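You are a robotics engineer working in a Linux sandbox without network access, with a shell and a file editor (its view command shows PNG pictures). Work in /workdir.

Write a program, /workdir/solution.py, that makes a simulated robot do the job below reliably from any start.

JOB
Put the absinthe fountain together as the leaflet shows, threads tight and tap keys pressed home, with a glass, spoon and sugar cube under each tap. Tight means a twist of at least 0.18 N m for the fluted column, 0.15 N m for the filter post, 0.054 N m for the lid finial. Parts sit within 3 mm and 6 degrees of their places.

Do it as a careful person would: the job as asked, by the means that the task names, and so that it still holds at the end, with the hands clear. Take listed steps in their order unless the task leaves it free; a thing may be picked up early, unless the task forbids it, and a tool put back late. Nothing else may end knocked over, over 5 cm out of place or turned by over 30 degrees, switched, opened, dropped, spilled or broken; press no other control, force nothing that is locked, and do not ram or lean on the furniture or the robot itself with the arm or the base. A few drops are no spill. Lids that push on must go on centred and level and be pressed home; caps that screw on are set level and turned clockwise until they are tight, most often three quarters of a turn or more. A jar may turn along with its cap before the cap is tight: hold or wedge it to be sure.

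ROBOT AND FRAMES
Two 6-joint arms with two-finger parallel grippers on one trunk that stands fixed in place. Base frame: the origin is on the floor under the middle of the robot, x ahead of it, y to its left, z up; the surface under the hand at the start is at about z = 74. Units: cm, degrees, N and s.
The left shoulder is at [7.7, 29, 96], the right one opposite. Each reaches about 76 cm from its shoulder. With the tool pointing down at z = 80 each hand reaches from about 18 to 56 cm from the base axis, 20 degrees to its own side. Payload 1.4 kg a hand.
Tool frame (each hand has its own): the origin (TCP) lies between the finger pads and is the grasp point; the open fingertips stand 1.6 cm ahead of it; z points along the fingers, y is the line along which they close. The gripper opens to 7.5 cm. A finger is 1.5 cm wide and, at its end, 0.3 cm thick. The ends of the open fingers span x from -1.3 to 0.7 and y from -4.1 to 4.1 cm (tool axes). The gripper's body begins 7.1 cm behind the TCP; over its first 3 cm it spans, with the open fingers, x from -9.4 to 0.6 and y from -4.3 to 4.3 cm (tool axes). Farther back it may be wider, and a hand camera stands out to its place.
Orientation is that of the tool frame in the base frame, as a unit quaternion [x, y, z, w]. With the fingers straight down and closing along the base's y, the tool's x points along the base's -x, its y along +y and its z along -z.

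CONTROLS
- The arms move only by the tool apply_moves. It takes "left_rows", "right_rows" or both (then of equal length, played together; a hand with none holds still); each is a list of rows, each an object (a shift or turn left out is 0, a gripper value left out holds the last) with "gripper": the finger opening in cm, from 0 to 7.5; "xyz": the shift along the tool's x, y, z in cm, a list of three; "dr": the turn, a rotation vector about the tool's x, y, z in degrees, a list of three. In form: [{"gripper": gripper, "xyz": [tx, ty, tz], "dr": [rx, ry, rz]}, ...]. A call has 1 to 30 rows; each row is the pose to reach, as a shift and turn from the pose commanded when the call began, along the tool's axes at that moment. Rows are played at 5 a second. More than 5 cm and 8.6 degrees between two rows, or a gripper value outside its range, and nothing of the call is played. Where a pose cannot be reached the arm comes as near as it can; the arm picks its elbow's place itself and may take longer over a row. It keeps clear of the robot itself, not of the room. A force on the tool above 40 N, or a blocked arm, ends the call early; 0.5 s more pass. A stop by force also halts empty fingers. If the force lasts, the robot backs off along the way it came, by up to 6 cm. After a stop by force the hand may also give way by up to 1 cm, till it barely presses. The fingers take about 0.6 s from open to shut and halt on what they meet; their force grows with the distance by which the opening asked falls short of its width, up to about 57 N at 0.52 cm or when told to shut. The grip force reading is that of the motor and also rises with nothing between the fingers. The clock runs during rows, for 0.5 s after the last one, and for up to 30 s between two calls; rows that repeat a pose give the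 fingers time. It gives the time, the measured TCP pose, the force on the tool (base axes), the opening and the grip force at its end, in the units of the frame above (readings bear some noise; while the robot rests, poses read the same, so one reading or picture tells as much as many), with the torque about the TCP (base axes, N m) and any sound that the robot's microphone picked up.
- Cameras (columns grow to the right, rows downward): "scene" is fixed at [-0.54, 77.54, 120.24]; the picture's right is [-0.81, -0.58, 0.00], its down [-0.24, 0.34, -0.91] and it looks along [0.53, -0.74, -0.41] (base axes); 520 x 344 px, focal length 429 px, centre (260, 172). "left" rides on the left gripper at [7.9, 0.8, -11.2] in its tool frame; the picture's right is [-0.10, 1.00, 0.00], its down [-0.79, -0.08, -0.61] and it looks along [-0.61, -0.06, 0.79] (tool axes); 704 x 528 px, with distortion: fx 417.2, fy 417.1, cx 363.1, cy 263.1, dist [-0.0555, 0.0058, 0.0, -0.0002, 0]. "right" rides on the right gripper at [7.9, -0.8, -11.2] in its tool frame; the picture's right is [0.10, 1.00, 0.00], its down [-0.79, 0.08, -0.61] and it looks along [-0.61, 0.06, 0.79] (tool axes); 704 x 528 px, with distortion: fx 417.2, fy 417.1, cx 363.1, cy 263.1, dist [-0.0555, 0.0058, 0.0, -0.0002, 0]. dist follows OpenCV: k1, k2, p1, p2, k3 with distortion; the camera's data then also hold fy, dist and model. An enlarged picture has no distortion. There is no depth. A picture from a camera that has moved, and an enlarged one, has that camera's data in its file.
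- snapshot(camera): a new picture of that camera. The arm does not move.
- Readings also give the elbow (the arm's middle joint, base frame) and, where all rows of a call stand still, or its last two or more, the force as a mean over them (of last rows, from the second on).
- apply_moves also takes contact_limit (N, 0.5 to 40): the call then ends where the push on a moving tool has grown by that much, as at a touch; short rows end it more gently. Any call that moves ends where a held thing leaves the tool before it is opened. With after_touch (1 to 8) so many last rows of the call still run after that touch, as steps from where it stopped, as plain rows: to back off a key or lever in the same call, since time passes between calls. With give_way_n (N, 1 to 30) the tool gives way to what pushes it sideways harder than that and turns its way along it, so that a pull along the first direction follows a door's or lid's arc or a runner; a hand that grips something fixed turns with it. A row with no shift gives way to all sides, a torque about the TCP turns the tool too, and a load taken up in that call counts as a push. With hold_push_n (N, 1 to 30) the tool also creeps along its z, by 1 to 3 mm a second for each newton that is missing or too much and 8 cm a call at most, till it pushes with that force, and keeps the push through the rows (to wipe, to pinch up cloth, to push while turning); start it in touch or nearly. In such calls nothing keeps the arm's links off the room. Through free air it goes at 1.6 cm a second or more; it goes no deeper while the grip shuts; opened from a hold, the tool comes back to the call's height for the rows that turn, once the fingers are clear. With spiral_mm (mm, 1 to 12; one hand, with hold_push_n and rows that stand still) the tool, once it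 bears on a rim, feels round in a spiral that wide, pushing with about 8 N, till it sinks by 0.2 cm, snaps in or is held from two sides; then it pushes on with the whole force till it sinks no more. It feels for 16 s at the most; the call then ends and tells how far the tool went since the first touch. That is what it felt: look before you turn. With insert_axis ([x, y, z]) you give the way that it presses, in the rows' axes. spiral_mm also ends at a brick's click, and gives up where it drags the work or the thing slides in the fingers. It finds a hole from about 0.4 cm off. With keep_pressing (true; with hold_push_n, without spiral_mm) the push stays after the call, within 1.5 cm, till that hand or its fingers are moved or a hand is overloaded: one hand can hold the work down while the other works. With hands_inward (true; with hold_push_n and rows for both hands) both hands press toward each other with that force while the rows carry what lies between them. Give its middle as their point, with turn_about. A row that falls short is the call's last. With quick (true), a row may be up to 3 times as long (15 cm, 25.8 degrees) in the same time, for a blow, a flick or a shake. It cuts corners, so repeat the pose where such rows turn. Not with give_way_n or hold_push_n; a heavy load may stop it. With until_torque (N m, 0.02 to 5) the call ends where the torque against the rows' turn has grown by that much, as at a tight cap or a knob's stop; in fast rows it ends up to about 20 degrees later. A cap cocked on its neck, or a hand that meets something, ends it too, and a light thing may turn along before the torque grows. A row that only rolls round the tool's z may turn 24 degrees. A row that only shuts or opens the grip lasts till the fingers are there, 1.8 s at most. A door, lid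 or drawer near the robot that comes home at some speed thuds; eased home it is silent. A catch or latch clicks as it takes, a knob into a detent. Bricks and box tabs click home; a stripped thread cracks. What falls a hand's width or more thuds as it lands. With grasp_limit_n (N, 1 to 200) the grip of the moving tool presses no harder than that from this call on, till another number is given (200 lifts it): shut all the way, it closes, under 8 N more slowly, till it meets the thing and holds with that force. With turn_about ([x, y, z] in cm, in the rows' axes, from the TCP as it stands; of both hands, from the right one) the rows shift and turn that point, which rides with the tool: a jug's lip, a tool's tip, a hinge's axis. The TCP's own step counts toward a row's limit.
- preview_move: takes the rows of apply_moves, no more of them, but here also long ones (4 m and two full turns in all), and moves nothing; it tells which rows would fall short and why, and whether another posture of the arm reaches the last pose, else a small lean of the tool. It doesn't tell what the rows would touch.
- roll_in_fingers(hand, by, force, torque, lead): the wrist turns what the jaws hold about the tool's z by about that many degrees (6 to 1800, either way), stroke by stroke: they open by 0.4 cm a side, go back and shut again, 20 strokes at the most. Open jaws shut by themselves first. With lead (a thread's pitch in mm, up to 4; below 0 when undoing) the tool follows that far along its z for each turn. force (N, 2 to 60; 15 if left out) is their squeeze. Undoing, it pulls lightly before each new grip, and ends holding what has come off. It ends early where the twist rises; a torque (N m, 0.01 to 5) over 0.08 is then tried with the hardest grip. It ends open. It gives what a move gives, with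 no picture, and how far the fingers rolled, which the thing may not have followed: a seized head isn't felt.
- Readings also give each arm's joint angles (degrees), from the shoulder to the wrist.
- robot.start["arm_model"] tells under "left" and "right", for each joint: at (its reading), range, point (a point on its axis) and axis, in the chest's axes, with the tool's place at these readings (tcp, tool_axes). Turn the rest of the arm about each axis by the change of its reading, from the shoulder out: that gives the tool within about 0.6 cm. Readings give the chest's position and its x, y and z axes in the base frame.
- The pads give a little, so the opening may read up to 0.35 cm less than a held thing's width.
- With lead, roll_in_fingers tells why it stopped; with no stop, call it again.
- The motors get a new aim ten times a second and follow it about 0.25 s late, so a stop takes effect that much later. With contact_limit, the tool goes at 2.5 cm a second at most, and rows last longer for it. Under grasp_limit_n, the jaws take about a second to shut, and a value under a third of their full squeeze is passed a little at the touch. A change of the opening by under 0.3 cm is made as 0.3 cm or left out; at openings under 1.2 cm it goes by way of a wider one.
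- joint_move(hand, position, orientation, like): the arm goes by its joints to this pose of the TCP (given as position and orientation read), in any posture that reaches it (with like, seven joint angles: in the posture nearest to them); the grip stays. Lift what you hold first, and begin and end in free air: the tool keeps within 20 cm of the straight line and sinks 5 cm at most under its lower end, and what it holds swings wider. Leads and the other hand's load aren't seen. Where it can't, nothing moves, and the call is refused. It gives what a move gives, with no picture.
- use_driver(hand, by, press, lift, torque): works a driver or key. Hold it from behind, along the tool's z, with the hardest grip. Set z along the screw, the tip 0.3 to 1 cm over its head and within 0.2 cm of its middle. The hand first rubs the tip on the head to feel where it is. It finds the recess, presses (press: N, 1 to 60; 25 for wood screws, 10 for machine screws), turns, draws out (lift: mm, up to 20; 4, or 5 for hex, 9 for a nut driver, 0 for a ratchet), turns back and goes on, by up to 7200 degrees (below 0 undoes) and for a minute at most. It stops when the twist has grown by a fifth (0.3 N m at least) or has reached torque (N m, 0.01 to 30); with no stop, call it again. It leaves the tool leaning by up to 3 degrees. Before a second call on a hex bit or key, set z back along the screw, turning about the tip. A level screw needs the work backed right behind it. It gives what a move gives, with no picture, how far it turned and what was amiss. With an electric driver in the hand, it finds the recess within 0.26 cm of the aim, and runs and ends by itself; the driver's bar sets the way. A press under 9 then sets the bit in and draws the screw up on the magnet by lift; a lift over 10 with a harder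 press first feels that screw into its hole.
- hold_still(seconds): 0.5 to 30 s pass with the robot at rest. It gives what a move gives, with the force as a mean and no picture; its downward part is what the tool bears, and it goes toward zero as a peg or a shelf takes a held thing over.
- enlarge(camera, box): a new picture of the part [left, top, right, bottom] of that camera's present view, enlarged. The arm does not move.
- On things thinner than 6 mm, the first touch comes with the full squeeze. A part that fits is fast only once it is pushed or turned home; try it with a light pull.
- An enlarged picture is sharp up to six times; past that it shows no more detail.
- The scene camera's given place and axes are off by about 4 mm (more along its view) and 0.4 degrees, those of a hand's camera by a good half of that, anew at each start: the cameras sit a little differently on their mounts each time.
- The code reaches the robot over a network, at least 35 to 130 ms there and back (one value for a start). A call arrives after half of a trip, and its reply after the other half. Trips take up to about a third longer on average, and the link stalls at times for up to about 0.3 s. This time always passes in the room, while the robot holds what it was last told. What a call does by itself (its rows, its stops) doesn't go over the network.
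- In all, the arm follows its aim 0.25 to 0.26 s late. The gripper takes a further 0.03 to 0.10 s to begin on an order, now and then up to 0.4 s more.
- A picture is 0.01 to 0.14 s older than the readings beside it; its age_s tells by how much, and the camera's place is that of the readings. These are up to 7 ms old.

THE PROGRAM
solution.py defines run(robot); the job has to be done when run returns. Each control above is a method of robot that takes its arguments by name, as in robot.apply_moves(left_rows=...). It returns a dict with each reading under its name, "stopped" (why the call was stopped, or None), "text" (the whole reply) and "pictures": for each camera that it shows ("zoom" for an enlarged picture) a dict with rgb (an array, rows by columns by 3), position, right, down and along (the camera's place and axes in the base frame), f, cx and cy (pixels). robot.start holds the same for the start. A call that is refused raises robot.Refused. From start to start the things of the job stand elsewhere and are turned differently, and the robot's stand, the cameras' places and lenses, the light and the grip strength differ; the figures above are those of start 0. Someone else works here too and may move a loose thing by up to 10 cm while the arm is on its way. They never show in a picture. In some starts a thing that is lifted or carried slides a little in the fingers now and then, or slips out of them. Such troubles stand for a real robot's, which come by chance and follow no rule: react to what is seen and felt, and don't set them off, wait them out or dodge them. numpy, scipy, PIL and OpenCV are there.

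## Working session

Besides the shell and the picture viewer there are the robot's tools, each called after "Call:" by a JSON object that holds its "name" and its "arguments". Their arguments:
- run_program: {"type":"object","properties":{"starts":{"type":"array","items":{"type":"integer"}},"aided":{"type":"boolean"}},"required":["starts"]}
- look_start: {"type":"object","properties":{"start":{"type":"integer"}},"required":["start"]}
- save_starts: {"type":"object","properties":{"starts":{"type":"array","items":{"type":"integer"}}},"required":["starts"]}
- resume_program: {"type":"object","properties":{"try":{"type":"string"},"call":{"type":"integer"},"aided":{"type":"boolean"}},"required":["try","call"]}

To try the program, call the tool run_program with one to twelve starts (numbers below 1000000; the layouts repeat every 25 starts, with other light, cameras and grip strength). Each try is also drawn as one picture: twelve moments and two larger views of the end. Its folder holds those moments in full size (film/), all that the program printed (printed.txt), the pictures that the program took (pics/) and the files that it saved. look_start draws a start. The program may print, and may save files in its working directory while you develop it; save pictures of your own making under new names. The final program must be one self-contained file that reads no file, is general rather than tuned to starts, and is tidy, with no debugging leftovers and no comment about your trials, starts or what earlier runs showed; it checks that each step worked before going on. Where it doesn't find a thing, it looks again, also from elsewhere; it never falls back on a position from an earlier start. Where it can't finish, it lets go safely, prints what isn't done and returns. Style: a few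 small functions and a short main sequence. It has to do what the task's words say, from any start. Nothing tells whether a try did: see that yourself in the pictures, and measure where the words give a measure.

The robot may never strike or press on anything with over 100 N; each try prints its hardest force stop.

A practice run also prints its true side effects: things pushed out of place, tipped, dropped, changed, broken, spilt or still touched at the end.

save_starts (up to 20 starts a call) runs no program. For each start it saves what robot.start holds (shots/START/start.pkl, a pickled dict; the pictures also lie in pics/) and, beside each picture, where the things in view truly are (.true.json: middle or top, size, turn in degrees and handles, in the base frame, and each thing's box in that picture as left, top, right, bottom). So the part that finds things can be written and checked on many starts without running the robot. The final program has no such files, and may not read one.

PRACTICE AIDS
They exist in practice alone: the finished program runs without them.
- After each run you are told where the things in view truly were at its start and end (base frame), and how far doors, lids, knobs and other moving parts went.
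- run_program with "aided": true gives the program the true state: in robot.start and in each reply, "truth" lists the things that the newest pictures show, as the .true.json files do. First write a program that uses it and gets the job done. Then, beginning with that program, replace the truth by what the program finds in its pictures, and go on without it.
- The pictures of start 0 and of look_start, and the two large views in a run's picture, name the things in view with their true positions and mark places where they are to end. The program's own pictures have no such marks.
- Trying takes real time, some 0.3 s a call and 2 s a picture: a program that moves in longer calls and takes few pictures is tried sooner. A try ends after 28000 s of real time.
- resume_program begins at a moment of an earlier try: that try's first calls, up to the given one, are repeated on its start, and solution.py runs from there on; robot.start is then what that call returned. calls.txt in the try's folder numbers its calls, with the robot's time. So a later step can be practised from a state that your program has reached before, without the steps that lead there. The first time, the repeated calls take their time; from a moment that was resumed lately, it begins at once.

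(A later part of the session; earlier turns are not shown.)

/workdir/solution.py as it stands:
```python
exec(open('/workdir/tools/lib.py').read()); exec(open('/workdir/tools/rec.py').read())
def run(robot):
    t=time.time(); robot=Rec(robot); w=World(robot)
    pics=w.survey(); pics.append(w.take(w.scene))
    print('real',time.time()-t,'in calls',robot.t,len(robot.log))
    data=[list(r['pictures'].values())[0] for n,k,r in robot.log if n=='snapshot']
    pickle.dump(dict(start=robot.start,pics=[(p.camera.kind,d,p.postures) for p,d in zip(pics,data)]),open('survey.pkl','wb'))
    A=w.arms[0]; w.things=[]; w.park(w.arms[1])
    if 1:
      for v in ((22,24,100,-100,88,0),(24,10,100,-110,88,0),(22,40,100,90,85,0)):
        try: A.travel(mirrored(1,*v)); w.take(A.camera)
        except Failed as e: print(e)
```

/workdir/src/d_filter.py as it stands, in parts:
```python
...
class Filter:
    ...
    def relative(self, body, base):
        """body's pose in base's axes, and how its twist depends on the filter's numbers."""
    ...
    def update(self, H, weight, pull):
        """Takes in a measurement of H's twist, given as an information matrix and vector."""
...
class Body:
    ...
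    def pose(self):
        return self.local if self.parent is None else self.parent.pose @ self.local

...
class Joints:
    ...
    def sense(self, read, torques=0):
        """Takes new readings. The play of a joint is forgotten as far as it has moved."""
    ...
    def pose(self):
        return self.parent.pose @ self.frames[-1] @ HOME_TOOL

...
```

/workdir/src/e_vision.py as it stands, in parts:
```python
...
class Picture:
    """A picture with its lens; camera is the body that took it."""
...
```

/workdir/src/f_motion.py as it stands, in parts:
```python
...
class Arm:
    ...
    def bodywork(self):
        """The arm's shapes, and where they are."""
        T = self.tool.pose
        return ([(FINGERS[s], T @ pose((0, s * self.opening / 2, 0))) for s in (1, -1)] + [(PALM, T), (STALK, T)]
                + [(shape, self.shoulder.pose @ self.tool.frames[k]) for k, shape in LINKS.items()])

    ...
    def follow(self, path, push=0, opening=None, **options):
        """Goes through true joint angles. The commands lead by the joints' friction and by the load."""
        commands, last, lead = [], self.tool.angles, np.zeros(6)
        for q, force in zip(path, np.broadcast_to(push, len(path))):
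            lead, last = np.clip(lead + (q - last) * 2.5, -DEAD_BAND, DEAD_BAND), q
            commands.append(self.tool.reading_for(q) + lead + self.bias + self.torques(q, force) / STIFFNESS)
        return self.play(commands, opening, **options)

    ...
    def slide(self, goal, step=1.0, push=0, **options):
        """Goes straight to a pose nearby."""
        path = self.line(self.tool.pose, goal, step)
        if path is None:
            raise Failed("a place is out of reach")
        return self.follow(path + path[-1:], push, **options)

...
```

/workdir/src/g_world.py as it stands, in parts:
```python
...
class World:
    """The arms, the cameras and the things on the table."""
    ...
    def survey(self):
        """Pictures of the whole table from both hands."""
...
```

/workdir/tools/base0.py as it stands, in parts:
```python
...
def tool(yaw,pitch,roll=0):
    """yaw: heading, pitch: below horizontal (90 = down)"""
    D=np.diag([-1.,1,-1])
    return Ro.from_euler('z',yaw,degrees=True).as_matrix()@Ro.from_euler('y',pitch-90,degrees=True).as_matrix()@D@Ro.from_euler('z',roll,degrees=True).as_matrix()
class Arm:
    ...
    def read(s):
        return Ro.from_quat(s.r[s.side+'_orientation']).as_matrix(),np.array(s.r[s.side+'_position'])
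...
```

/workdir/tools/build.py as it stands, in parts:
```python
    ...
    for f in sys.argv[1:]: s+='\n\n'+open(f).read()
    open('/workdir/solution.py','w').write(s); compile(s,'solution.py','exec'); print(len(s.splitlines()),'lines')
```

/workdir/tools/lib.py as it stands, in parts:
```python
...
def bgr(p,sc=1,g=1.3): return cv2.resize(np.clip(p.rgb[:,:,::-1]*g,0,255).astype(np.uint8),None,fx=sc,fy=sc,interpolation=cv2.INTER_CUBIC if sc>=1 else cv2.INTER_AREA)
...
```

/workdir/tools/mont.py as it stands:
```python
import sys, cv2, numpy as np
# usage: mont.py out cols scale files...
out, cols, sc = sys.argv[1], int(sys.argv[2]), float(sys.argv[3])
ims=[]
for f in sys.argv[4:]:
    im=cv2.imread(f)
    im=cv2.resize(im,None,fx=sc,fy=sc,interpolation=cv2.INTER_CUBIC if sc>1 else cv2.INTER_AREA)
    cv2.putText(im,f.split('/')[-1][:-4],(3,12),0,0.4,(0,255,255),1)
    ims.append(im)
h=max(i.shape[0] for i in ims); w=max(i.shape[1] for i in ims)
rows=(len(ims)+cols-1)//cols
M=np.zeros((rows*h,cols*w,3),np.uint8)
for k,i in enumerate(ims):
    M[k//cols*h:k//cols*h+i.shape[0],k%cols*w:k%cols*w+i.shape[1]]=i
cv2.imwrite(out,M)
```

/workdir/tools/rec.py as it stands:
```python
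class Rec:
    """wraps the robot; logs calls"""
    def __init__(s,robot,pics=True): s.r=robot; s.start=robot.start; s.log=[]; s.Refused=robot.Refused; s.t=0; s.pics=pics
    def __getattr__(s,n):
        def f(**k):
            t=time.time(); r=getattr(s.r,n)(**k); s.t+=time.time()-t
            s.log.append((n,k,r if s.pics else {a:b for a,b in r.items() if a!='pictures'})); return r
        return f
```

Call:
{"name": "run_program", "arguments": {"starts": [4,8]}}

```text
start 4: the program crashed; ended at 2 s after 1 calls; force stops 0; side effects: none; picture: runs/010_start4/film.png
truly, at the start (base frame, cm): marble plinth middle [39.0, -3.0, 76.5], turned -90.0 degrees; bell foot middle [30.8, 21.7, 75.1], turned 19.0 degrees; green knop middle [27.0, -0.8, 74.8], turned -75.0 degrees; tap crosspiece middle [19.9, -2.9, 75.5], turned 94.0 degrees; rubber gasket middle [29.4, -12.3, 75.6], turned -101.0 degrees; fountain bowl middle [60.4, 12.8, 78.5], turned -166.0 degrees; domed lid middle [56.9, 26.9, 76.2], turned 38.0 degrees; pewter saucer middle [34.5, -30.8, 74.7], turned -4.0 degrees; absinthe glass middle [45.7, -31.5, 79.2], turned 155.0 degrees; slotted spoon middle [19.8, -30.8, 75.6], turned -91.0 degrees; sugar cube middle [40.0, -24.7, 74.7], turned 147.0 degrees; pewter saucer middle [34.1, -39.7, 74.7], turned -55.0 degrees; absinthe glass middle [45.5, -41.7, 79.2], turned 143.0 degrees; slotted spoon middle [25.2, -30.9, 75.6], turned -91.0 degrees; sugar cube middle [27.5, 13.5, 74.7], turned 78.0 degrees; fluted column middle [18.2, 32.4, 84.6], turned -84.0 degrees
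truly, at the end (base frame, cm): marble plinth middle [39.0, -3.0, 76.5], turned -90.0 degrees; bell foot middle [30.8, 21.7, 75.1], turned 19.0 degrees; green knop middle [27.0, -0.8, 74.8], turned -75.0 degrees; tap crosspiece middle [19.9, -2.9, 75.5], turned 94.0 degrees; rubber gasket middle [29.4, -12.3, 75.6], turned -101.0 degrees; fountain bowl middle [60.4, 12.8, 78.5], turned -166.0 degrees; domed lid middle [56.9, 26.9, 76.2], turned 38.0 degrees; pewter saucer middle [34.5, -30.8, 74.7], turned -4.0 degrees; absinthe glass middle [45.7, -31.5, 79.2], turned 155.0 degrees; slotted spoon middle [19.8, -30.8, 75.6], turned -91.0 degrees; sugar cube middle [40.0, -24.7, 74.7], turned 147.0 degrees; pewter saucer middle [34.1, -39.7, 74.7], turned -55.0 degrees; absinthe glass middle [45.5, -41.7, 79.2], turned 143.0 degrees; slotted spoon middle [25.2, -30.9, 75.6], turned -91.0 degrees; sugar cube middle [27.5, 13.5, 74.7], turned 78.0 degrees; fluted column middle [18.2, 32.4, 84.6], turned -84.0 degrees
Traceback (most recent call last):
  File "solution.py", line 4, in run
    pics=w.survey(); pics.append(w.take(w.scene))
  File "/workdir/src/g_world.py", line 42, in survey
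    arm.slide(pose((0, 0, 100 - arm.tool.pose[2, 3])) @ arm.tool.pose, opening=0)
    ~~~~~~~~~^^^^^^^^^^^^^^^^^^^^^^^^^^^^^^^^^^^^^^^^^^^^^^^^^^^^^^^^^^^^^^^^^^^^
  File "/workdir/src/f_motion.py", line 107, in slide
    raise Failed("a place is out of reach")
<run_path>.Failed: a place is out of reach

start 8: the program ran to its end; ended at 110 s after 55 calls; force stops 0; side effects: none; picture: runs/010_start8/film.png
truly, at the start (base frame, cm): marble plinth middle [65.3, 0.4, 76.5], turned 113.0 degrees; bell foot middle [51.1, 23.9, 75.1], turned -93.0 degrees; green knop middle [36.0, -14.8, 74.8], turned -70.0 degrees; tap crosspiece middle [37.5, 0.2, 75.5], turned -89.0 degrees; rubber gasket middle [50.2, -4.3, 75.6], turned -87.0 degrees; fountain bowl middle [69.3, 26.3, 78.5], turned 178.0 degrees; domed lid middle [54.9, 35.1, 76.2], turned 177.0 degrees; pewter saucer middle [46.8, -13.2, 74.7], turned 19.0 degrees; absinthe glass middle [67.0, -20.5, 79.2], turned -90.0 degrees; slotted spoon middle [40.0, -29.5, 75.6], turned -90.0 degrees; sugar cube middle [45.8, 3.0, 74.7], turned -157.0 degrees; pewter saucer middle [57.9, -32.2, 74.7], turned -96.0 degrees; absinthe glass middle [67.6, -33.1, 79.2], turned -108.0 degrees; slotted spoon middle [45.4, -29.5, 75.6], turned -90.0 degrees; sugar cube middle [35.2, -36.5, 74.7], turned 170.0 degrees; fluted column middle [38.1, 32.3, 84.6], turned -79.0 degrees
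truly, at the end (base frame, cm): marble plinth middle [65.3, 0.4, 76.5], turned 113.0 degrees; bell foot middle [51.1, 23.9, 75.1], turned -93.0 degrees; green knop middle [36.0, -14.8, 74.8], turned -70.0 degrees; tap crosspiece middle [37.5, 0.2, 75.5], turned -89.0 degrees; rubber gasket middle [50.2, -4.3, 75.6], turned -87.0 degrees; fountain bowl middle [69.3, 26.3, 78.5], turned 178.0 degrees; domed lid middle [54.9, 35.1, 76.2], turned 177.0 degrees; pewter saucer middle [46.8, -13.2, 74.7], turned 19.0 degrees; absinthe glass middle [67.0, -20.5, 79.2], turned -90.0 degrees; slotted spoon middle [40.0, -29.5, 75.6], turned -90.0 degrees; sugar cube middle [45.8, 3.0, 74.7], turned -157.0 degrees; pewter saucer middle [57.9, -32.2, 74.7], turned -96.0 degrees; absinthe glass middle [67.6, -33.1, 79.2], turned -108.0 degrees; slotted spoon middle [45.4, -29.5, 75.6], turned -90.0 degrees; sugar cube middle [35.2, -36.5, 74.7], turned 170.0 degrees; fluted column middle [38.1, 32.3, 84.6], turned -79.0 degrees
real 47.1623637676239 in calls 46.10140061378479 46
```

```bash
cd /workdir; python3 - <<'EOF'
s=open('/workdir/src/g_world.py').read()
s=s.replace("arm.slide(pose((0, 0, 100 - arm.tool.pose[2, 3])) @ arm.tool.pose, opening=0)","arm.follow(np.linspace(arm.tool.angles, arm.tool.angles - (0, 11, 0, 0, 0, 0), 4), opening=0)")
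open('/workdir/src/g_world.py','w').write(s)
EOF
ls runs/010_start8/pics/*.png | tail -27 | tr '\n' ' ' | sed 's#runs/010_start8/pics/##g'; python3 tools/mont.py tmp/a.png 6 0.37 $(ls runs/010_start8/pics/*.png | tail -24)
```

```text
000_left.png 000_right.png 000_scene.png 006_left.png 009_left.png 011_left.png 014_left.png 016_left.png 019_left.png 021_left.png 024_left.png 028_left.png 030_left.png 034_right.png 037_right.png 039_right.png 042_right.png 044_right.png 047_right.png 049_right.png 052_right.png 055_right.png 057_right.png 058_scene.png 063_left.png 066_left.png 071_left.png 
```

View /workdir/tmp/a.png

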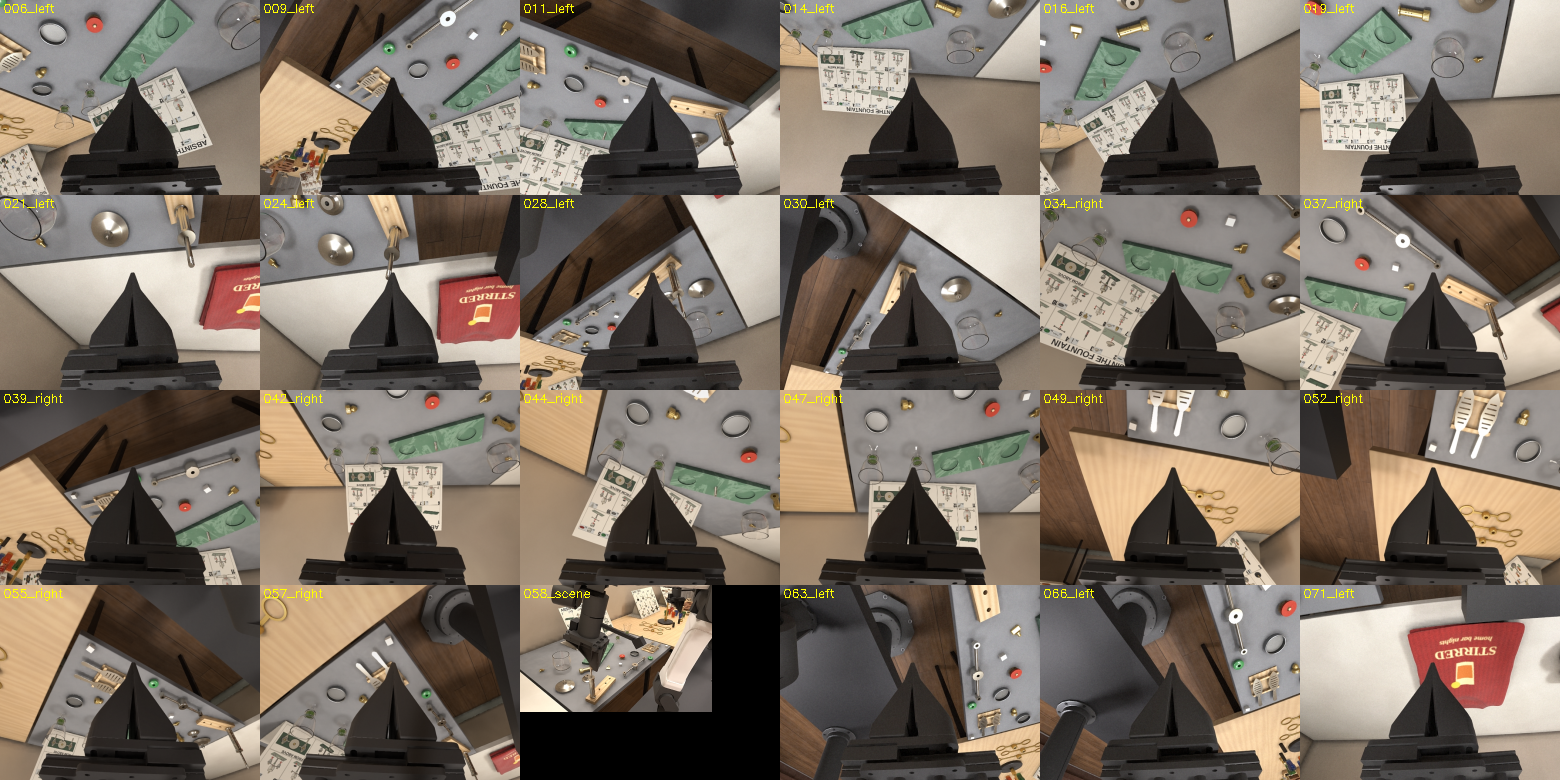

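```bash
cd /workdir; python3 - <<'EOF'
s=open('/workdir/solution.py').read()
s=s[:s.index("    A=w.arms[0]")]
s=s.replace("print('real',time.time()-t,'in calls',robot.t,len(robot.log))","print(time.strftime('%X'),round(time.time()-t))")
open('/workdir/solution.py','w').write(s)
EOF
```

```text
(no output)
```

Call:
{"name": "run_program", "arguments": {"starts": [0,1,4,6,13,15,34,42]}}

```text
start 0: the program ran to its end; ended at 80 s after 47 calls; force stops 0; side effects: none; picture: runs/011_start0/film.png
truly, at the start (base frame, cm): marble plinth middle [54.0, 7.0, 76.5], turned -90.0 degrees; bell foot middle [43.0, 9.7, 75.1], turned 174.0 degrees; green knop middle [65.6, 1.1, 74.8], turned 30.0 degrees; tap crosspiece middle [33.5, 8.0, 75.5], turned 76.0 degrees; rubber gasket middle [42.3, -1.2, 75.6], turned -101.0 degrees; fountain bowl middle [69.8, 25.1, 78.5], turned 88.0 degrees; domed lid middle [48.4, 39.9, 76.2], turned 90.0 degrees; pewter saucer middle [37.9, -9.8, 74.7], turned 92.0 degrees; absinthe glass middle [61.0, -21.5, 79.2], turned 178.0 degrees; slotted spoon middle [34.7, -26.3, 75.6], turned -86.0 degrees; sugar cube middle [44.7, 15.4, 74.7], turned 108.0 degrees; pewter saucer middle [70.6, -23.9, 74.7], turned -114.0 degrees; absinthe glass middle [68.4, -6.5, 79.2], turned 103.0 degrees; slotted spoon middle [40.1, -25.9, 75.6], turned -86.0 degrees; sugar cube middle [66.1, 11.7, 74.7], turned -121.0 degrees; fluted column middle [37.0, 41.2, 84.6], turned -90.0 degrees
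truly, at the end (base frame, cm): marble plinth middle [54.0, 7.0, 76.5], turned -90.0 degrees; bell foot middle [43.0, 9.7, 75.1], turned 174.0 degrees; green knop middle [65.6, 1.1, 74.8], turned 30.0 degrees; tap crosspiece middle [33.5, 8.0, 75.5], turned 76.0 degrees; rubber gasket middle [42.3, -1.2, 75.6], turned -101.0 degrees; fountain bowl middle [69.8, 25.1, 78.5], turned 88.0 degrees; domed lid middle [48.4, 39.9, 76.2], turned 90.0 degrees; pewter saucer middle [37.9, -9.8, 74.7], turned 92.0 degrees; absinthe glass middle [61.0, -21.5, 79.2], turned 178.0 degrees; slotted spoon middle [34.7, -26.3, 75.6], turned -86.0 degrees; sugar cube middle [44.7, 15.4, 74.7], turned 108.0 degrees; pewter saucer middle [70.6, -23.9, 74.7], turned -114.0 degrees; absinthe glass middle [68.4, -6.5, 79.2], turned 103.0 degrees; slotted spoon middle [40.1, -25.9, 75.6], turned -86.0 degrees; sugar cube middle [66.1, 11.7, 74.7], turned -121.0 degrees; fluted column middle [37.0, 41.2, 84.6], turned -90.0 degrees
23:44:53 51

start 1: the program ran to its end; ended at 80 s after 47 calls; force stops 0; side effects: none; picture: runs/011_start1/film.png
truly, at the start (base frame, cm): marble plinth middle [59.9, -19.1, 76.5], turned -91.0 degrees; bell foot middle [41.9, -8.3, 75.1], turned 126.0 degrees; green knop middle [38.5, 0.8, 74.8], turned 65.0 degrees; tap crosspiece middle [30.1, -18.1, 75.5], turned -79.0 degrees; rubber gasket middle [47.9, -16.9, 75.6], turned -63.0 degrees; fountain bowl middle [66.0, 6.6, 78.5], turned -66.0 degrees; domed lid middle [46.4, 14.4, 76.2], turned 23.0 degrees; pewter saucer middle [43.8, -39.3, 74.7], turned -3.0 degrees; absinthe glass middle [44.2, -29.6, 79.2], turned -125.0 degrees; slotted spoon middle [30.8,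 -42.3, 75.6], turned -90.0 degrees; sugar cube middle [30.8, -52.3, 74.7], turned -141.0 degrees; pewter saucer middle [50.8, -51.4, 74.7], turned -124.0 degrees; absinthe glass middle [59.0, -41.9, 79.2], turned 1.0 degrees; slotted spoon middle [36.2, -42.3, 75.6], turned -90.0 degrees; sugar cube middle [46.2, -22.6, 74.7], turned 127.0 degrees; fluted column middle [32.0, 21.2, 84.6], turned -90.0 degrees
truly, at the end (base frame, cm): marble plinth middle [59.9, -19.1, 76.5], turned -91.0 degrees; bell foot middle [41.9, -8.3, 75.1], turned 126.0 degrees; green knop middle [38.5, 0.8, 74.8], turned 65.0 degrees; tap crosspiece middle [30.1, -18.1, 75.5], turned -79.0 degrees; rubber gasket middle [47.9, -16.9, 75.6], turned -63.0 degrees; fountain bowl middle [66.0, 6.6, 78.5], turned -66.0 degrees; domed lid middle [46.4, 14.4, 76.2], turned 23.0 degrees; pewter saucer middle [43.8, -39.3, 74.7], turned -3.0 degrees; absinthe glass middle [44.2, -29.6, 79.2], turned -125.0 degrees; slotted spoon middle [30.8, -42.3, 75.6], turned -90.0 degrees; sugar cube middle [30.8, -52.3, 74.7], turned -141.0 degrees; pewter saucer middle [50.8, -51.4, 74.7], turned -124.0 degrees; absinthe glass middle [59.0, -41.9, 79.2], turned 1.0 degrees; slotted spoon middle [36.2, -42.3, 75.6], turned -90.0 degrees; sugar cube middle [46.2, -22.6, 74.7], turned 127.0 degrees; fluted column middle [32.0, 21.2, 84.6], turned -90.0 degrees
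23:45:05 51

start 4: the program ran to its end; ended at 79 s after 47 calls; force stops 0; side effects: none; picture: runs/011_start4/film.png
truly, at the start (base frame, cm): marble plinth middle [39.0, -3.0, 76.5], turned -90.0 degrees; bell foot middle [30.8, 21.7, 75.1], turned 19.0 degrees; green knop middle [27.0, -0.8, 74.8], turned -75.0 degrees; tap crosspiece middle [19.9, -2.9, 75.5], turned 94.0 degrees; rubber gasket middle [29.4, -12.3, 75.6], turned -101.0 degrees; fountain bowl middle [60.4, 12.8, 78.5], turned -166.0 degrees; domed lid middle [56.9, 26.9, 76.2], turned 38.0 degrees; pewter saucer middle [34.5, -30.8, 74.7], turned -4.0 degrees; absinthe glass middle [45.7, -31.5, 79.2], turned 155.0 degrees; slotted spoon middle [19.8, -30.8, 75.6], turned -91.0 degrees; sugar cube middle [40.0, -24.7, 74.7], turned 147.0 degrees; pewter saucer middle [34.1, -39.7, 74.7], turned -55.0 degrees; absinthe glass middle [45.5, -41.7, 79.2], turned 143.0 degrees; slotted spoon middle [25.2, -30.9, 75.6], turned -91.0 degrees; sugar cube middle [27.5, 13.5, 74.7], turned 78.0 degrees; fluted column middle [18.2, 32.4, 84.6], turned -84.0 degrees
truly, at the end (base frame, cm): marble plinth middle [39.0, -3.0, 76.5], turned -90.0 degrees; bell foot middle [30.8, 21.7, 75.1], turned 19.0 degrees; green knop middle [27.0, -0.8, 74.8], turned -75.0 degrees; tap crosspiece middle [19.9, -2.9, 75.5], turned 94.0 degrees; rubber gasket middle [29.4, -12.3, 75.6], turned -101.0 degrees; fountain bowl middle [60.4, 12.8, 78.5], turned -166.0 degrees; domed lid middle [56.9, 26.9, 76.2], turned 38.0 degrees; pewter saucer middle [34.5, -30.8, 74.7], turned -4.0 degrees; absinthe glass middle [45.7, -31.5, 79.2], turned 155.0 degrees; slotted spoon middle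 [19.8, -30.8, 75.6], turned -91.0 degrees; sugar cube middle [40.0, -24.7, 74.7], turned 147.0 degrees; pewter saucer middle [34.1, -39.7, 74.7], turned -55.0 degrees; absinthe glass middle [45.5, -41.7, 79.2], turned 143.0 degrees; slotted spoon middle [25.2, -30.9, 75.6], turned -91.0 degrees; sugar cube middle [27.5, 13.5, 74.7], turned 78.0 degrees; fluted column middle [18.2, 32.4, 84.6], turned -84.0 degrees
23:44:56 53

start 6: the program ran to its end; ended at 81 s after 47 calls; force stops 0; side effects: none; picture: runs/011_start6/film.png
truly, at the start (base frame, cm): marble plinth middle [39.0, -8.0, 76.5], turned -90.0 degrees; bell foot middle [31.6, 13.6, 75.1], turned -83.0 degrees; green knop middle [57.2, -0.5, 74.8], turned -147.0 degrees; tap crosspiece middle [17.7, -5.6, 75.5], turned -93.0 degrees; rubber gasket middle [26.7, -19.6, 75.6], turned -76.0 degrees; fountain bowl middle [65.0, 11.9, 78.5], turned -97.0 degrees; domed lid middle [47.0, 22.3, 76.2], turned -71.0 degrees; pewter saucer middle [44.5, -44.0, 74.7], turned 0.0 degrees; absinthe glass middle [52.5, -15.9, 79.2], turned 117.0 degrees; slotted spoon middle [20.6, -37.1, 75.6], turned -94.0 degrees; sugar cube middle [49.0, -30.7, 74.7], turned 58.0 degrees; pewter saucer middle [33.4, -42.6, 74.7], turned -97.0 degrees; absinthe glass middle [40.8, -29.8, 79.2], turned -26.0 degrees; slotted spoon middle [25.9, -37.4, 75.6], turned -94.0 degrees; sugar cube middle [31.1, -29.9, 74.7], turned -135.0 degrees; fluted column middle [20.9, 26.2, 84.6], turned -79.0 degrees
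truly, at the end (base frame, cm): marble plinth middle [39.0, -8.0, 76.5], turned -90.0 degrees; bell foot middle [31.6, 13.6, 75.1], turned -83.0 degrees; green knop middle [57.2, -0.5, 74.8], turned -147.0 degrees; tap crosspiece middle [17.7, -5.6, 75.5], turned -93.0 degrees; rubber gasket middle [26.7, -19.6, 75.6], turned -76.0 degrees; fountain bowl middle [65.0, 11.9, 78.5], turned -97.0 degrees; domed lid middle [47.0, 22.3, 76.2], turned -71.0 degrees; pewter saucer middle [44.5, -44.0, 74.7], turned 0.0 degrees; absinthe glass middle [52.5, -15.9, 79.2], turned 117.0 degrees; slotted spoon middle [20.6, -37.1, 75.6], turned -94.0 degrees; sugar cube middle [49.0, -30.7, 74.7], turned 58.0 degrees; pewter saucer middle [33.4, -42.6, 74.7], turned -97.0 degrees; absinthe glass middle [40.8, -29.8, 79.2], turned -26.0 degrees; slotted spoon middle [25.9, -37.4, 75.6], turned -94.0 degrees; sugar cube middle [31.1, -29.9, 74.7], turned -135.0 degrees; fluted column middle [20.9, 26.2, 84.6], turned -79.0 degrees
23:45:07 52

start 13: the program ran to its end; ended at 78 s after 46 calls; force stops 0; side effects: none; picture: runs/011_start13/film.png
truly, at the start (base frame, cm): marble plinth middle [56.5, -13.7, 76.5], turned 90.0 degrees; bell foot middle [51.1, 6.8, 75.1], turned -83.0 degrees; green knop middle [45.8, -1.1, 74.8], turned 16.0 degrees; tap crosspiece middle [30.3, -10.0, 75.5], turned -104.0 degrees; rubber gasket middle [46.4, -20.4, 75.6], turned -60.0 degrees; fountain bowl middle [79.1, 10.6, 78.5], turned 99.0 degrees; domed lid middle [51.9, 20.0, 76.2], turned -87.0 degrees; pewter saucer middle [54.4, -34.4, 74.7], turned -81.0 degrees; absinthe glass middle [66.9, -40.6, 79.2], turned -168.0 degrees; slotted spoon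 middle [32.8, -40.0, 75.6], turned -96.0 degrees; sugar cube middle [38.8, -12.2, 74.7], turned -62.0 degrees; pewter saucer middle [50.9, -43.9, 74.7], turned -152.0 degrees; absinthe glass middle [67.9, -22.5, 79.2], turned 116.0 degrees; slotted spoon middle [38.1, -40.6, 75.6], turned -96.0 degrees; sugar cube middle [32.1, -26.7, 74.7], turned -1.0 degrees; fluted column middle [37.0, 21.2, 84.6], turned -90.0 degrees
truly, at the end (base frame, cm): marble plinth middle [56.5, -13.7, 76.5], turned 90.0 degrees; bell foot middle [51.1, 6.8, 75.1], turned -83.0 degrees; green knop middle [45.8, -1.1, 74.8], turned 16.0 degrees; tap crosspiece middle [30.3, -10.0, 75.5], turned -104.0 degrees; rubber gasket middle [46.4, -20.4, 75.6], turned -60.0 degrees; fountain bowl middle [79.1, 10.6, 78.5], turned 99.0 degrees; domed lid middle [51.9, 20.0, 76.2], turned -87.0 degrees; pewter saucer middle [54.4, -34.4, 74.7], turned -81.0 degrees; absinthe glass middle [66.9, -40.6, 79.2], turned -168.0 degrees; slotted spoon middle [32.8, -40.0, 75.6], turned -96.0 degrees; sugar cube middle [38.8, -12.2, 74.7], turned -62.0 degrees; pewter saucer middle [50.9, -43.9, 74.7], turned -152.0 degrees; absinthe glass middle [67.9, -22.5, 79.2], turned 116.0 degrees; slotted spoon middle [38.1, -40.6, 75.6], turned -96.0 degrees; sugar cube middle [32.1, -26.7, 74.7], turned -1.0 degrees; fluted column middle [37.0, 21.2, 84.6], turned -90.0 degrees
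23:45:07 52

start 15: the program ran to its end; ended at 79 s after 47 calls; force stops 0; side effects: none; picture: runs/011_start15/film.png
truly, at the start (base frame, cm): marble plinth middle [43.3, -7.3, 76.5], turned -89.0 degrees; bell foot middle [34.8, 12.4, 75.1], turned -90.0 degrees; green knop middle [58.4, -13.0, 74.8], turned 83.0 degrees; tap crosspiece middle [23.2, -10.0, 75.5], turned -92.0 degrees; rubber gasket middle [31.7, -4.0, 75.6], turned -103.0 degrees; fountain bowl middle [67.4, 13.2, 78.5], turned 40.0 degrees; domed lid middle [42.5, 24.0, 76.2], turned -89.0 degrees; pewter saucer middle [60.1, -23.5, 74.7], turned 150.0 degrees; absinthe glass middle [50.6, -33.3, 79.2], turned 95.0 degrees; slotted spoon middle [23.1, -34.8, 75.6], turned -90.0 degrees; sugar cube middle [34.8, 1.4, 74.7], turned -159.0 degrees; pewter saucer middle [41.2, -43.1, 74.7], turned -117.0 degrees; absinthe glass middle [53.8, -41.4, 79.2], turned 2.0 degrees; slotted spoon middle [28.5, -34.8, 75.6], turned -90.0 degrees; sugar cube middle [40.1, -27.5, 74.7], turned -119.0 degrees; fluted column middle [36.0, 26.7, 76.5], turned -87.0 degrees
truly, at the end (base frame, cm): marble plinth middle [43.3, -7.3, 76.5], turned -89.0 degrees; bell foot middle [34.8, 12.4, 75.1], turned -90.0 degrees; green knop middle [58.4, -13.0, 74.8], turned 83.0 degrees; tap crosspiece middle [23.2, -10.0, 75.5], turned -92.0 degrees; rubber gasket middle [31.7, -4.0, 75.6], turned -103.0 degrees; fountain bowl middle [67.4, 13.2, 78.5], turned 40.0 degrees; domed lid middle [42.5, 24.0, 76.2], turned -89.0 degrees; pewter saucer middle [60.1, -23.5, 74.7], turned 150.0 degrees; absinthe glass middle [50.6, -33.3, 79.2], turned 95.0 degrees; slotted spoon middle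 [23.1, -34.8, 75.6], turned -90.0 degrees; sugar cube middle [34.8, 1.4, 74.7], turned -159.0 degrees; pewter saucer middle [41.2, -43.1, 74.7], turned -117.0 degrees; absinthe glass middle [53.8, -41.4, 79.2], turned 2.0 degrees; slotted spoon middle [28.5, -34.8, 75.6], turned -90.0 degrees; sugar cube middle [40.1, -27.5, 74.7], turned -119.0 degrees; fluted column middle [36.0, 26.7, 76.5], turned -87.0 degrees
23:44:56 54

start 34: the program ran to its end; ended at 79 s after 46 calls; force stops 0; side effects: none; picture: runs/011_start34/film.png
truly, at the start (base frame, cm): marble plinth middle [53.5, 3.6, 76.5], turned -91.0 degrees; bell foot middle [72.0, 31.6, 75.1], turned -55.0 degrees; green knop middle [67.4, 4.7, 74.8], turned 146.0 degrees; tap crosspiece middle [32.3, 1.1, 75.5], turned 101.0 degrees; rubber gasket middle [42.9, 4.1, 75.6], turned -103.0 degrees; fountain bowl middle [70.8, 19.2, 78.5], turned 177.0 degrees; domed lid middle [50.7, 29.9, 76.2], turned 162.0 degrees; pewter saucer middle [65.3, -5.0, 74.7], turned -22.0 degrees; absinthe glass middle [55.3, -17.2, 79.2], turned 163.0 degrees; slotted spoon middle [37.5, -26.9, 75.6], turned -89.0 degrees; sugar cube middle [44.9, -6.0, 74.7], turned -63.0 degrees; pewter saucer middle [55.8, -30.3, 74.7], turned 83.0 degrees; absinthe glass middle [67.7, -28.9, 79.2], turned 121.0 degrees; slotted spoon middle [42.9, -26.8, 75.6], turned -89.0 degrees; sugar cube middle [40.9, -16.4, 74.7], turned 12.0 degrees; fluted column middle [37.8, 35.6, 84.6], turned -89.0 degrees
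truly, at the end (base frame, cm): marble plinth middle [53.5, 3.6, 76.5], turned -91.0 degrees; bell foot middle [72.0, 31.6, 75.1], turned -55.0 degrees; green knop middle [67.4, 4.7, 74.8], turned 146.0 degrees; tap crosspiece middle [32.3, 1.1, 75.5], turned 101.0 degrees; rubber gasket middle [42.9, 4.1, 75.6], turned -103.0 degrees; fountain bowl middle [70.8, 19.2, 78.5], turned 177.0 degrees; domed lid middle [50.7, 29.9, 76.2], turned 162.0 degrees; pewter saucer middle [65.3, -5.0, 74.7], turned -22.0 degrees; absinthe glass middle [55.3, -17.2, 79.2], turned 163.0 degrees; slotted spoon middle [37.5, -26.9, 75.6], turned -89.0 degrees; sugar cube middle [44.9, -6.0, 74.7], turned -63.0 degrees; pewter saucer middle [55.8, -30.3, 74.7], turned 83.0 degrees; absinthe glass middle [67.7, -28.9, 79.2], turned 121.0 degrees; slotted spoon middle [42.9, -26.8, 75.6], turned -89.0 degrees; sugar cube middle [40.9, -16.4, 74.7], turned 12.0 degrees; fluted column middle [37.8, 35.6, 84.6], turned -89.0 degrees
23:45:06 52

start 42: the program ran to its end; ended at 82 s after 47 calls; force stops 0; side effects: none; picture: runs/011_start42/film.png
truly, at the start (base frame, cm): marble plinth middle [44.0, 2.0, 76.5], turned -90.0 degrees; bell foot middle [34.7, 22.6, 75.1], turned -56.0 degrees; green knop middle [56.0, 1.0, 74.8], turned 161.0 degrees; tap crosspiece middle [23.6, 0.1, 75.5], turned -95.0 degrees; rubber gasket middle [33.9, -3.3, 75.6], turned -74.0 degrees; fountain bowl middle [56.3, 31.0, 78.5], turned 113.0 degrees; domed lid middle [43.0, 33.6, 76.2], turned -95.0 degrees; pewter saucer middle [40.3, -25.3, 74.7], turned 13.0 degrees; absinthe glass middle [53.9, -18.8, 79.2], turned 146.0 degrees; slotted spoon middle [24.2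, -23.3, 75.6], turned -91.0 degrees; sugar cube middle [34.1, 2.9, 74.7], turned 49.0 degrees; pewter saucer middle [37.1, -36.4, 74.7], turned 34.0 degrees; absinthe glass middle [50.0, -32.3, 79.2], turned 34.0 degrees; slotted spoon middle [29.6, -23.3, 75.6], turned -91.0 degrees; sugar cube middle [53.8, -11.7, 74.7], turned 99.0 degrees; fluted column middle [23.0, 37.9, 84.6], turned -86.0 degrees
truly, at the end (base frame, cm): marble plinth middle [44.0, 2.0, 76.5], turned -90.0 degrees; bell foot middle [34.7, 22.6, 75.1], turned -56.0 degrees; green knop middle [56.0, 1.0, 74.8], turned 161.0 degrees; tap crosspiece middle [23.6, 0.1, 75.5], turned -95.0 degrees; rubber gasket middle [33.9, -3.3, 75.6], turned -74.0 degrees; fountain bowl middle [56.3, 31.0, 78.5], turned 113.0 degrees; domed lid middle [43.0, 33.6, 76.2], turned -95.0 degrees; pewter saucer middle [40.3, -25.3, 74.7], turned 13.0 degrees; absinthe glass middle [53.9, -18.8, 79.2], turned 146.0 degrees; slotted spoon middle [24.2, -23.3, 75.6], turned -91.0 degrees; sugar cube middle [34.1, 2.9, 74.7], turned 49.0 degrees; pewter saucer middle [37.1, -36.4, 74.7], turned 34.0 degrees; absinthe glass middle [50.0, -32.3, 79.2], turned 34.0 degrees; slotted spoon middle [29.6, -23.3, 75.6], turned -91.0 degrees; sugar cube middle [53.8, -11.7, 74.7], turned 99.0 degrees; fluted column middle [23.0, 37.9, 84.6], turned -86.0 degrees
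23:44:54 52
```

```bash
cd /workdir
cat > tools/off.py <<'EOF'
exec(open('/workdir/tools/lib.py').read())
def load(path):
    d=pickle.load(open(path,'rb'))
    class R: start=d['start']
    w=World(R); cams={'left':w.arms[0].camera,'right':w.arms[1].camera,'scene':w.scene}; pics=[]
    for k,data,post in d['pics']:
        p=Picture(data,cams[k]); p.postures=post; pics.append(p)
    return w,pics
SURVEYS={int(p.split('start')[1].split('/')[0]):p for p in sorted(glob.glob('/workdir/runs/*/survey.pkl'))}
EOF
cat >> src/g_world.py <<'EOF'

    def solids(self):
        return [(t.shape, t.pose) for t in self.things] + [s for arm in self.arms for s in arm.bodywork()]

    def blockers(self, camera, thing=None):
        """What may hide something from a camera, in its axes."""
        back = inv(camera.pose)
        solids = [(t.shape, t.pose) for t in self.things if t is not thing]
        for arm in self.arms:
            solids += arm.bodywork()[:3 if arm.camera is camera else None]
        return [(shape, back @ T) for shape, T in solids]

    def measure(self, picture, thing, least=0.33):
        """Fits a thing in a picture and, if that is convincing, corrects the estimates. Gives the fit."""
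        T, H = self.belief.relative(thing, picture.camera)
        cov = H @ self.belief.cov @ H.T
        fit = Fit(picture, thing.shape, T, cov, self.blockers(picture.camera, thing))
        fit.used = fit.score > least
        if fit.used:
            self.belief.update(H, fit.weight, fit.pull)
        return fit

    def recall(self, postures):
        """Lets the arms' models stand as they stood for an earlier picture."""
        for arm, (read, opening) in zip(self.arms, postures):
            arm.tool.sense(read)
            arm.opening = opening
EOF
cat > tmp/boot.py <<'EOF'
exec(open('/workdir/tools/off.py').read())
def green(p):
    r,g,b=cv2.blur(p.rgb,(3,3)).astype(np.float32).transpose(2,0,1)+4
    m=((g>1.1*r)&(g>1.04*b)&(g*g>1.22*r*b)).astype(np.uint8)
    m=cv2.morphologyEx(m,cv2.MORPH_OPEN,np.ones((5,5))); m=cv2.morphologyEx(m,cv2.MORPH_CLOSE,np.ones((7,7)))
    return m
out=[]
for s,path in SURVEYS.items():
    w,pics=load(path); row=[]
    for p in (pics[0],pics[3],pics[10],pics[13]):
        im=bgr(p,1,1); im[green(p)>0]=(255,0,255); row.append(cv2.resize(im,None,fx=.27,fy=.27,interpolation=cv2.INTER_AREA))
    out.append(np.hstack(row))
out.append(out[0]*0)
cv2.imwrite('tmp/a.png',np.hstack([np.vstack(out[:5]),np.vstack(out[5:10])]))
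EOF
python3 tmp/boot.py
```

```text
(no output)
```

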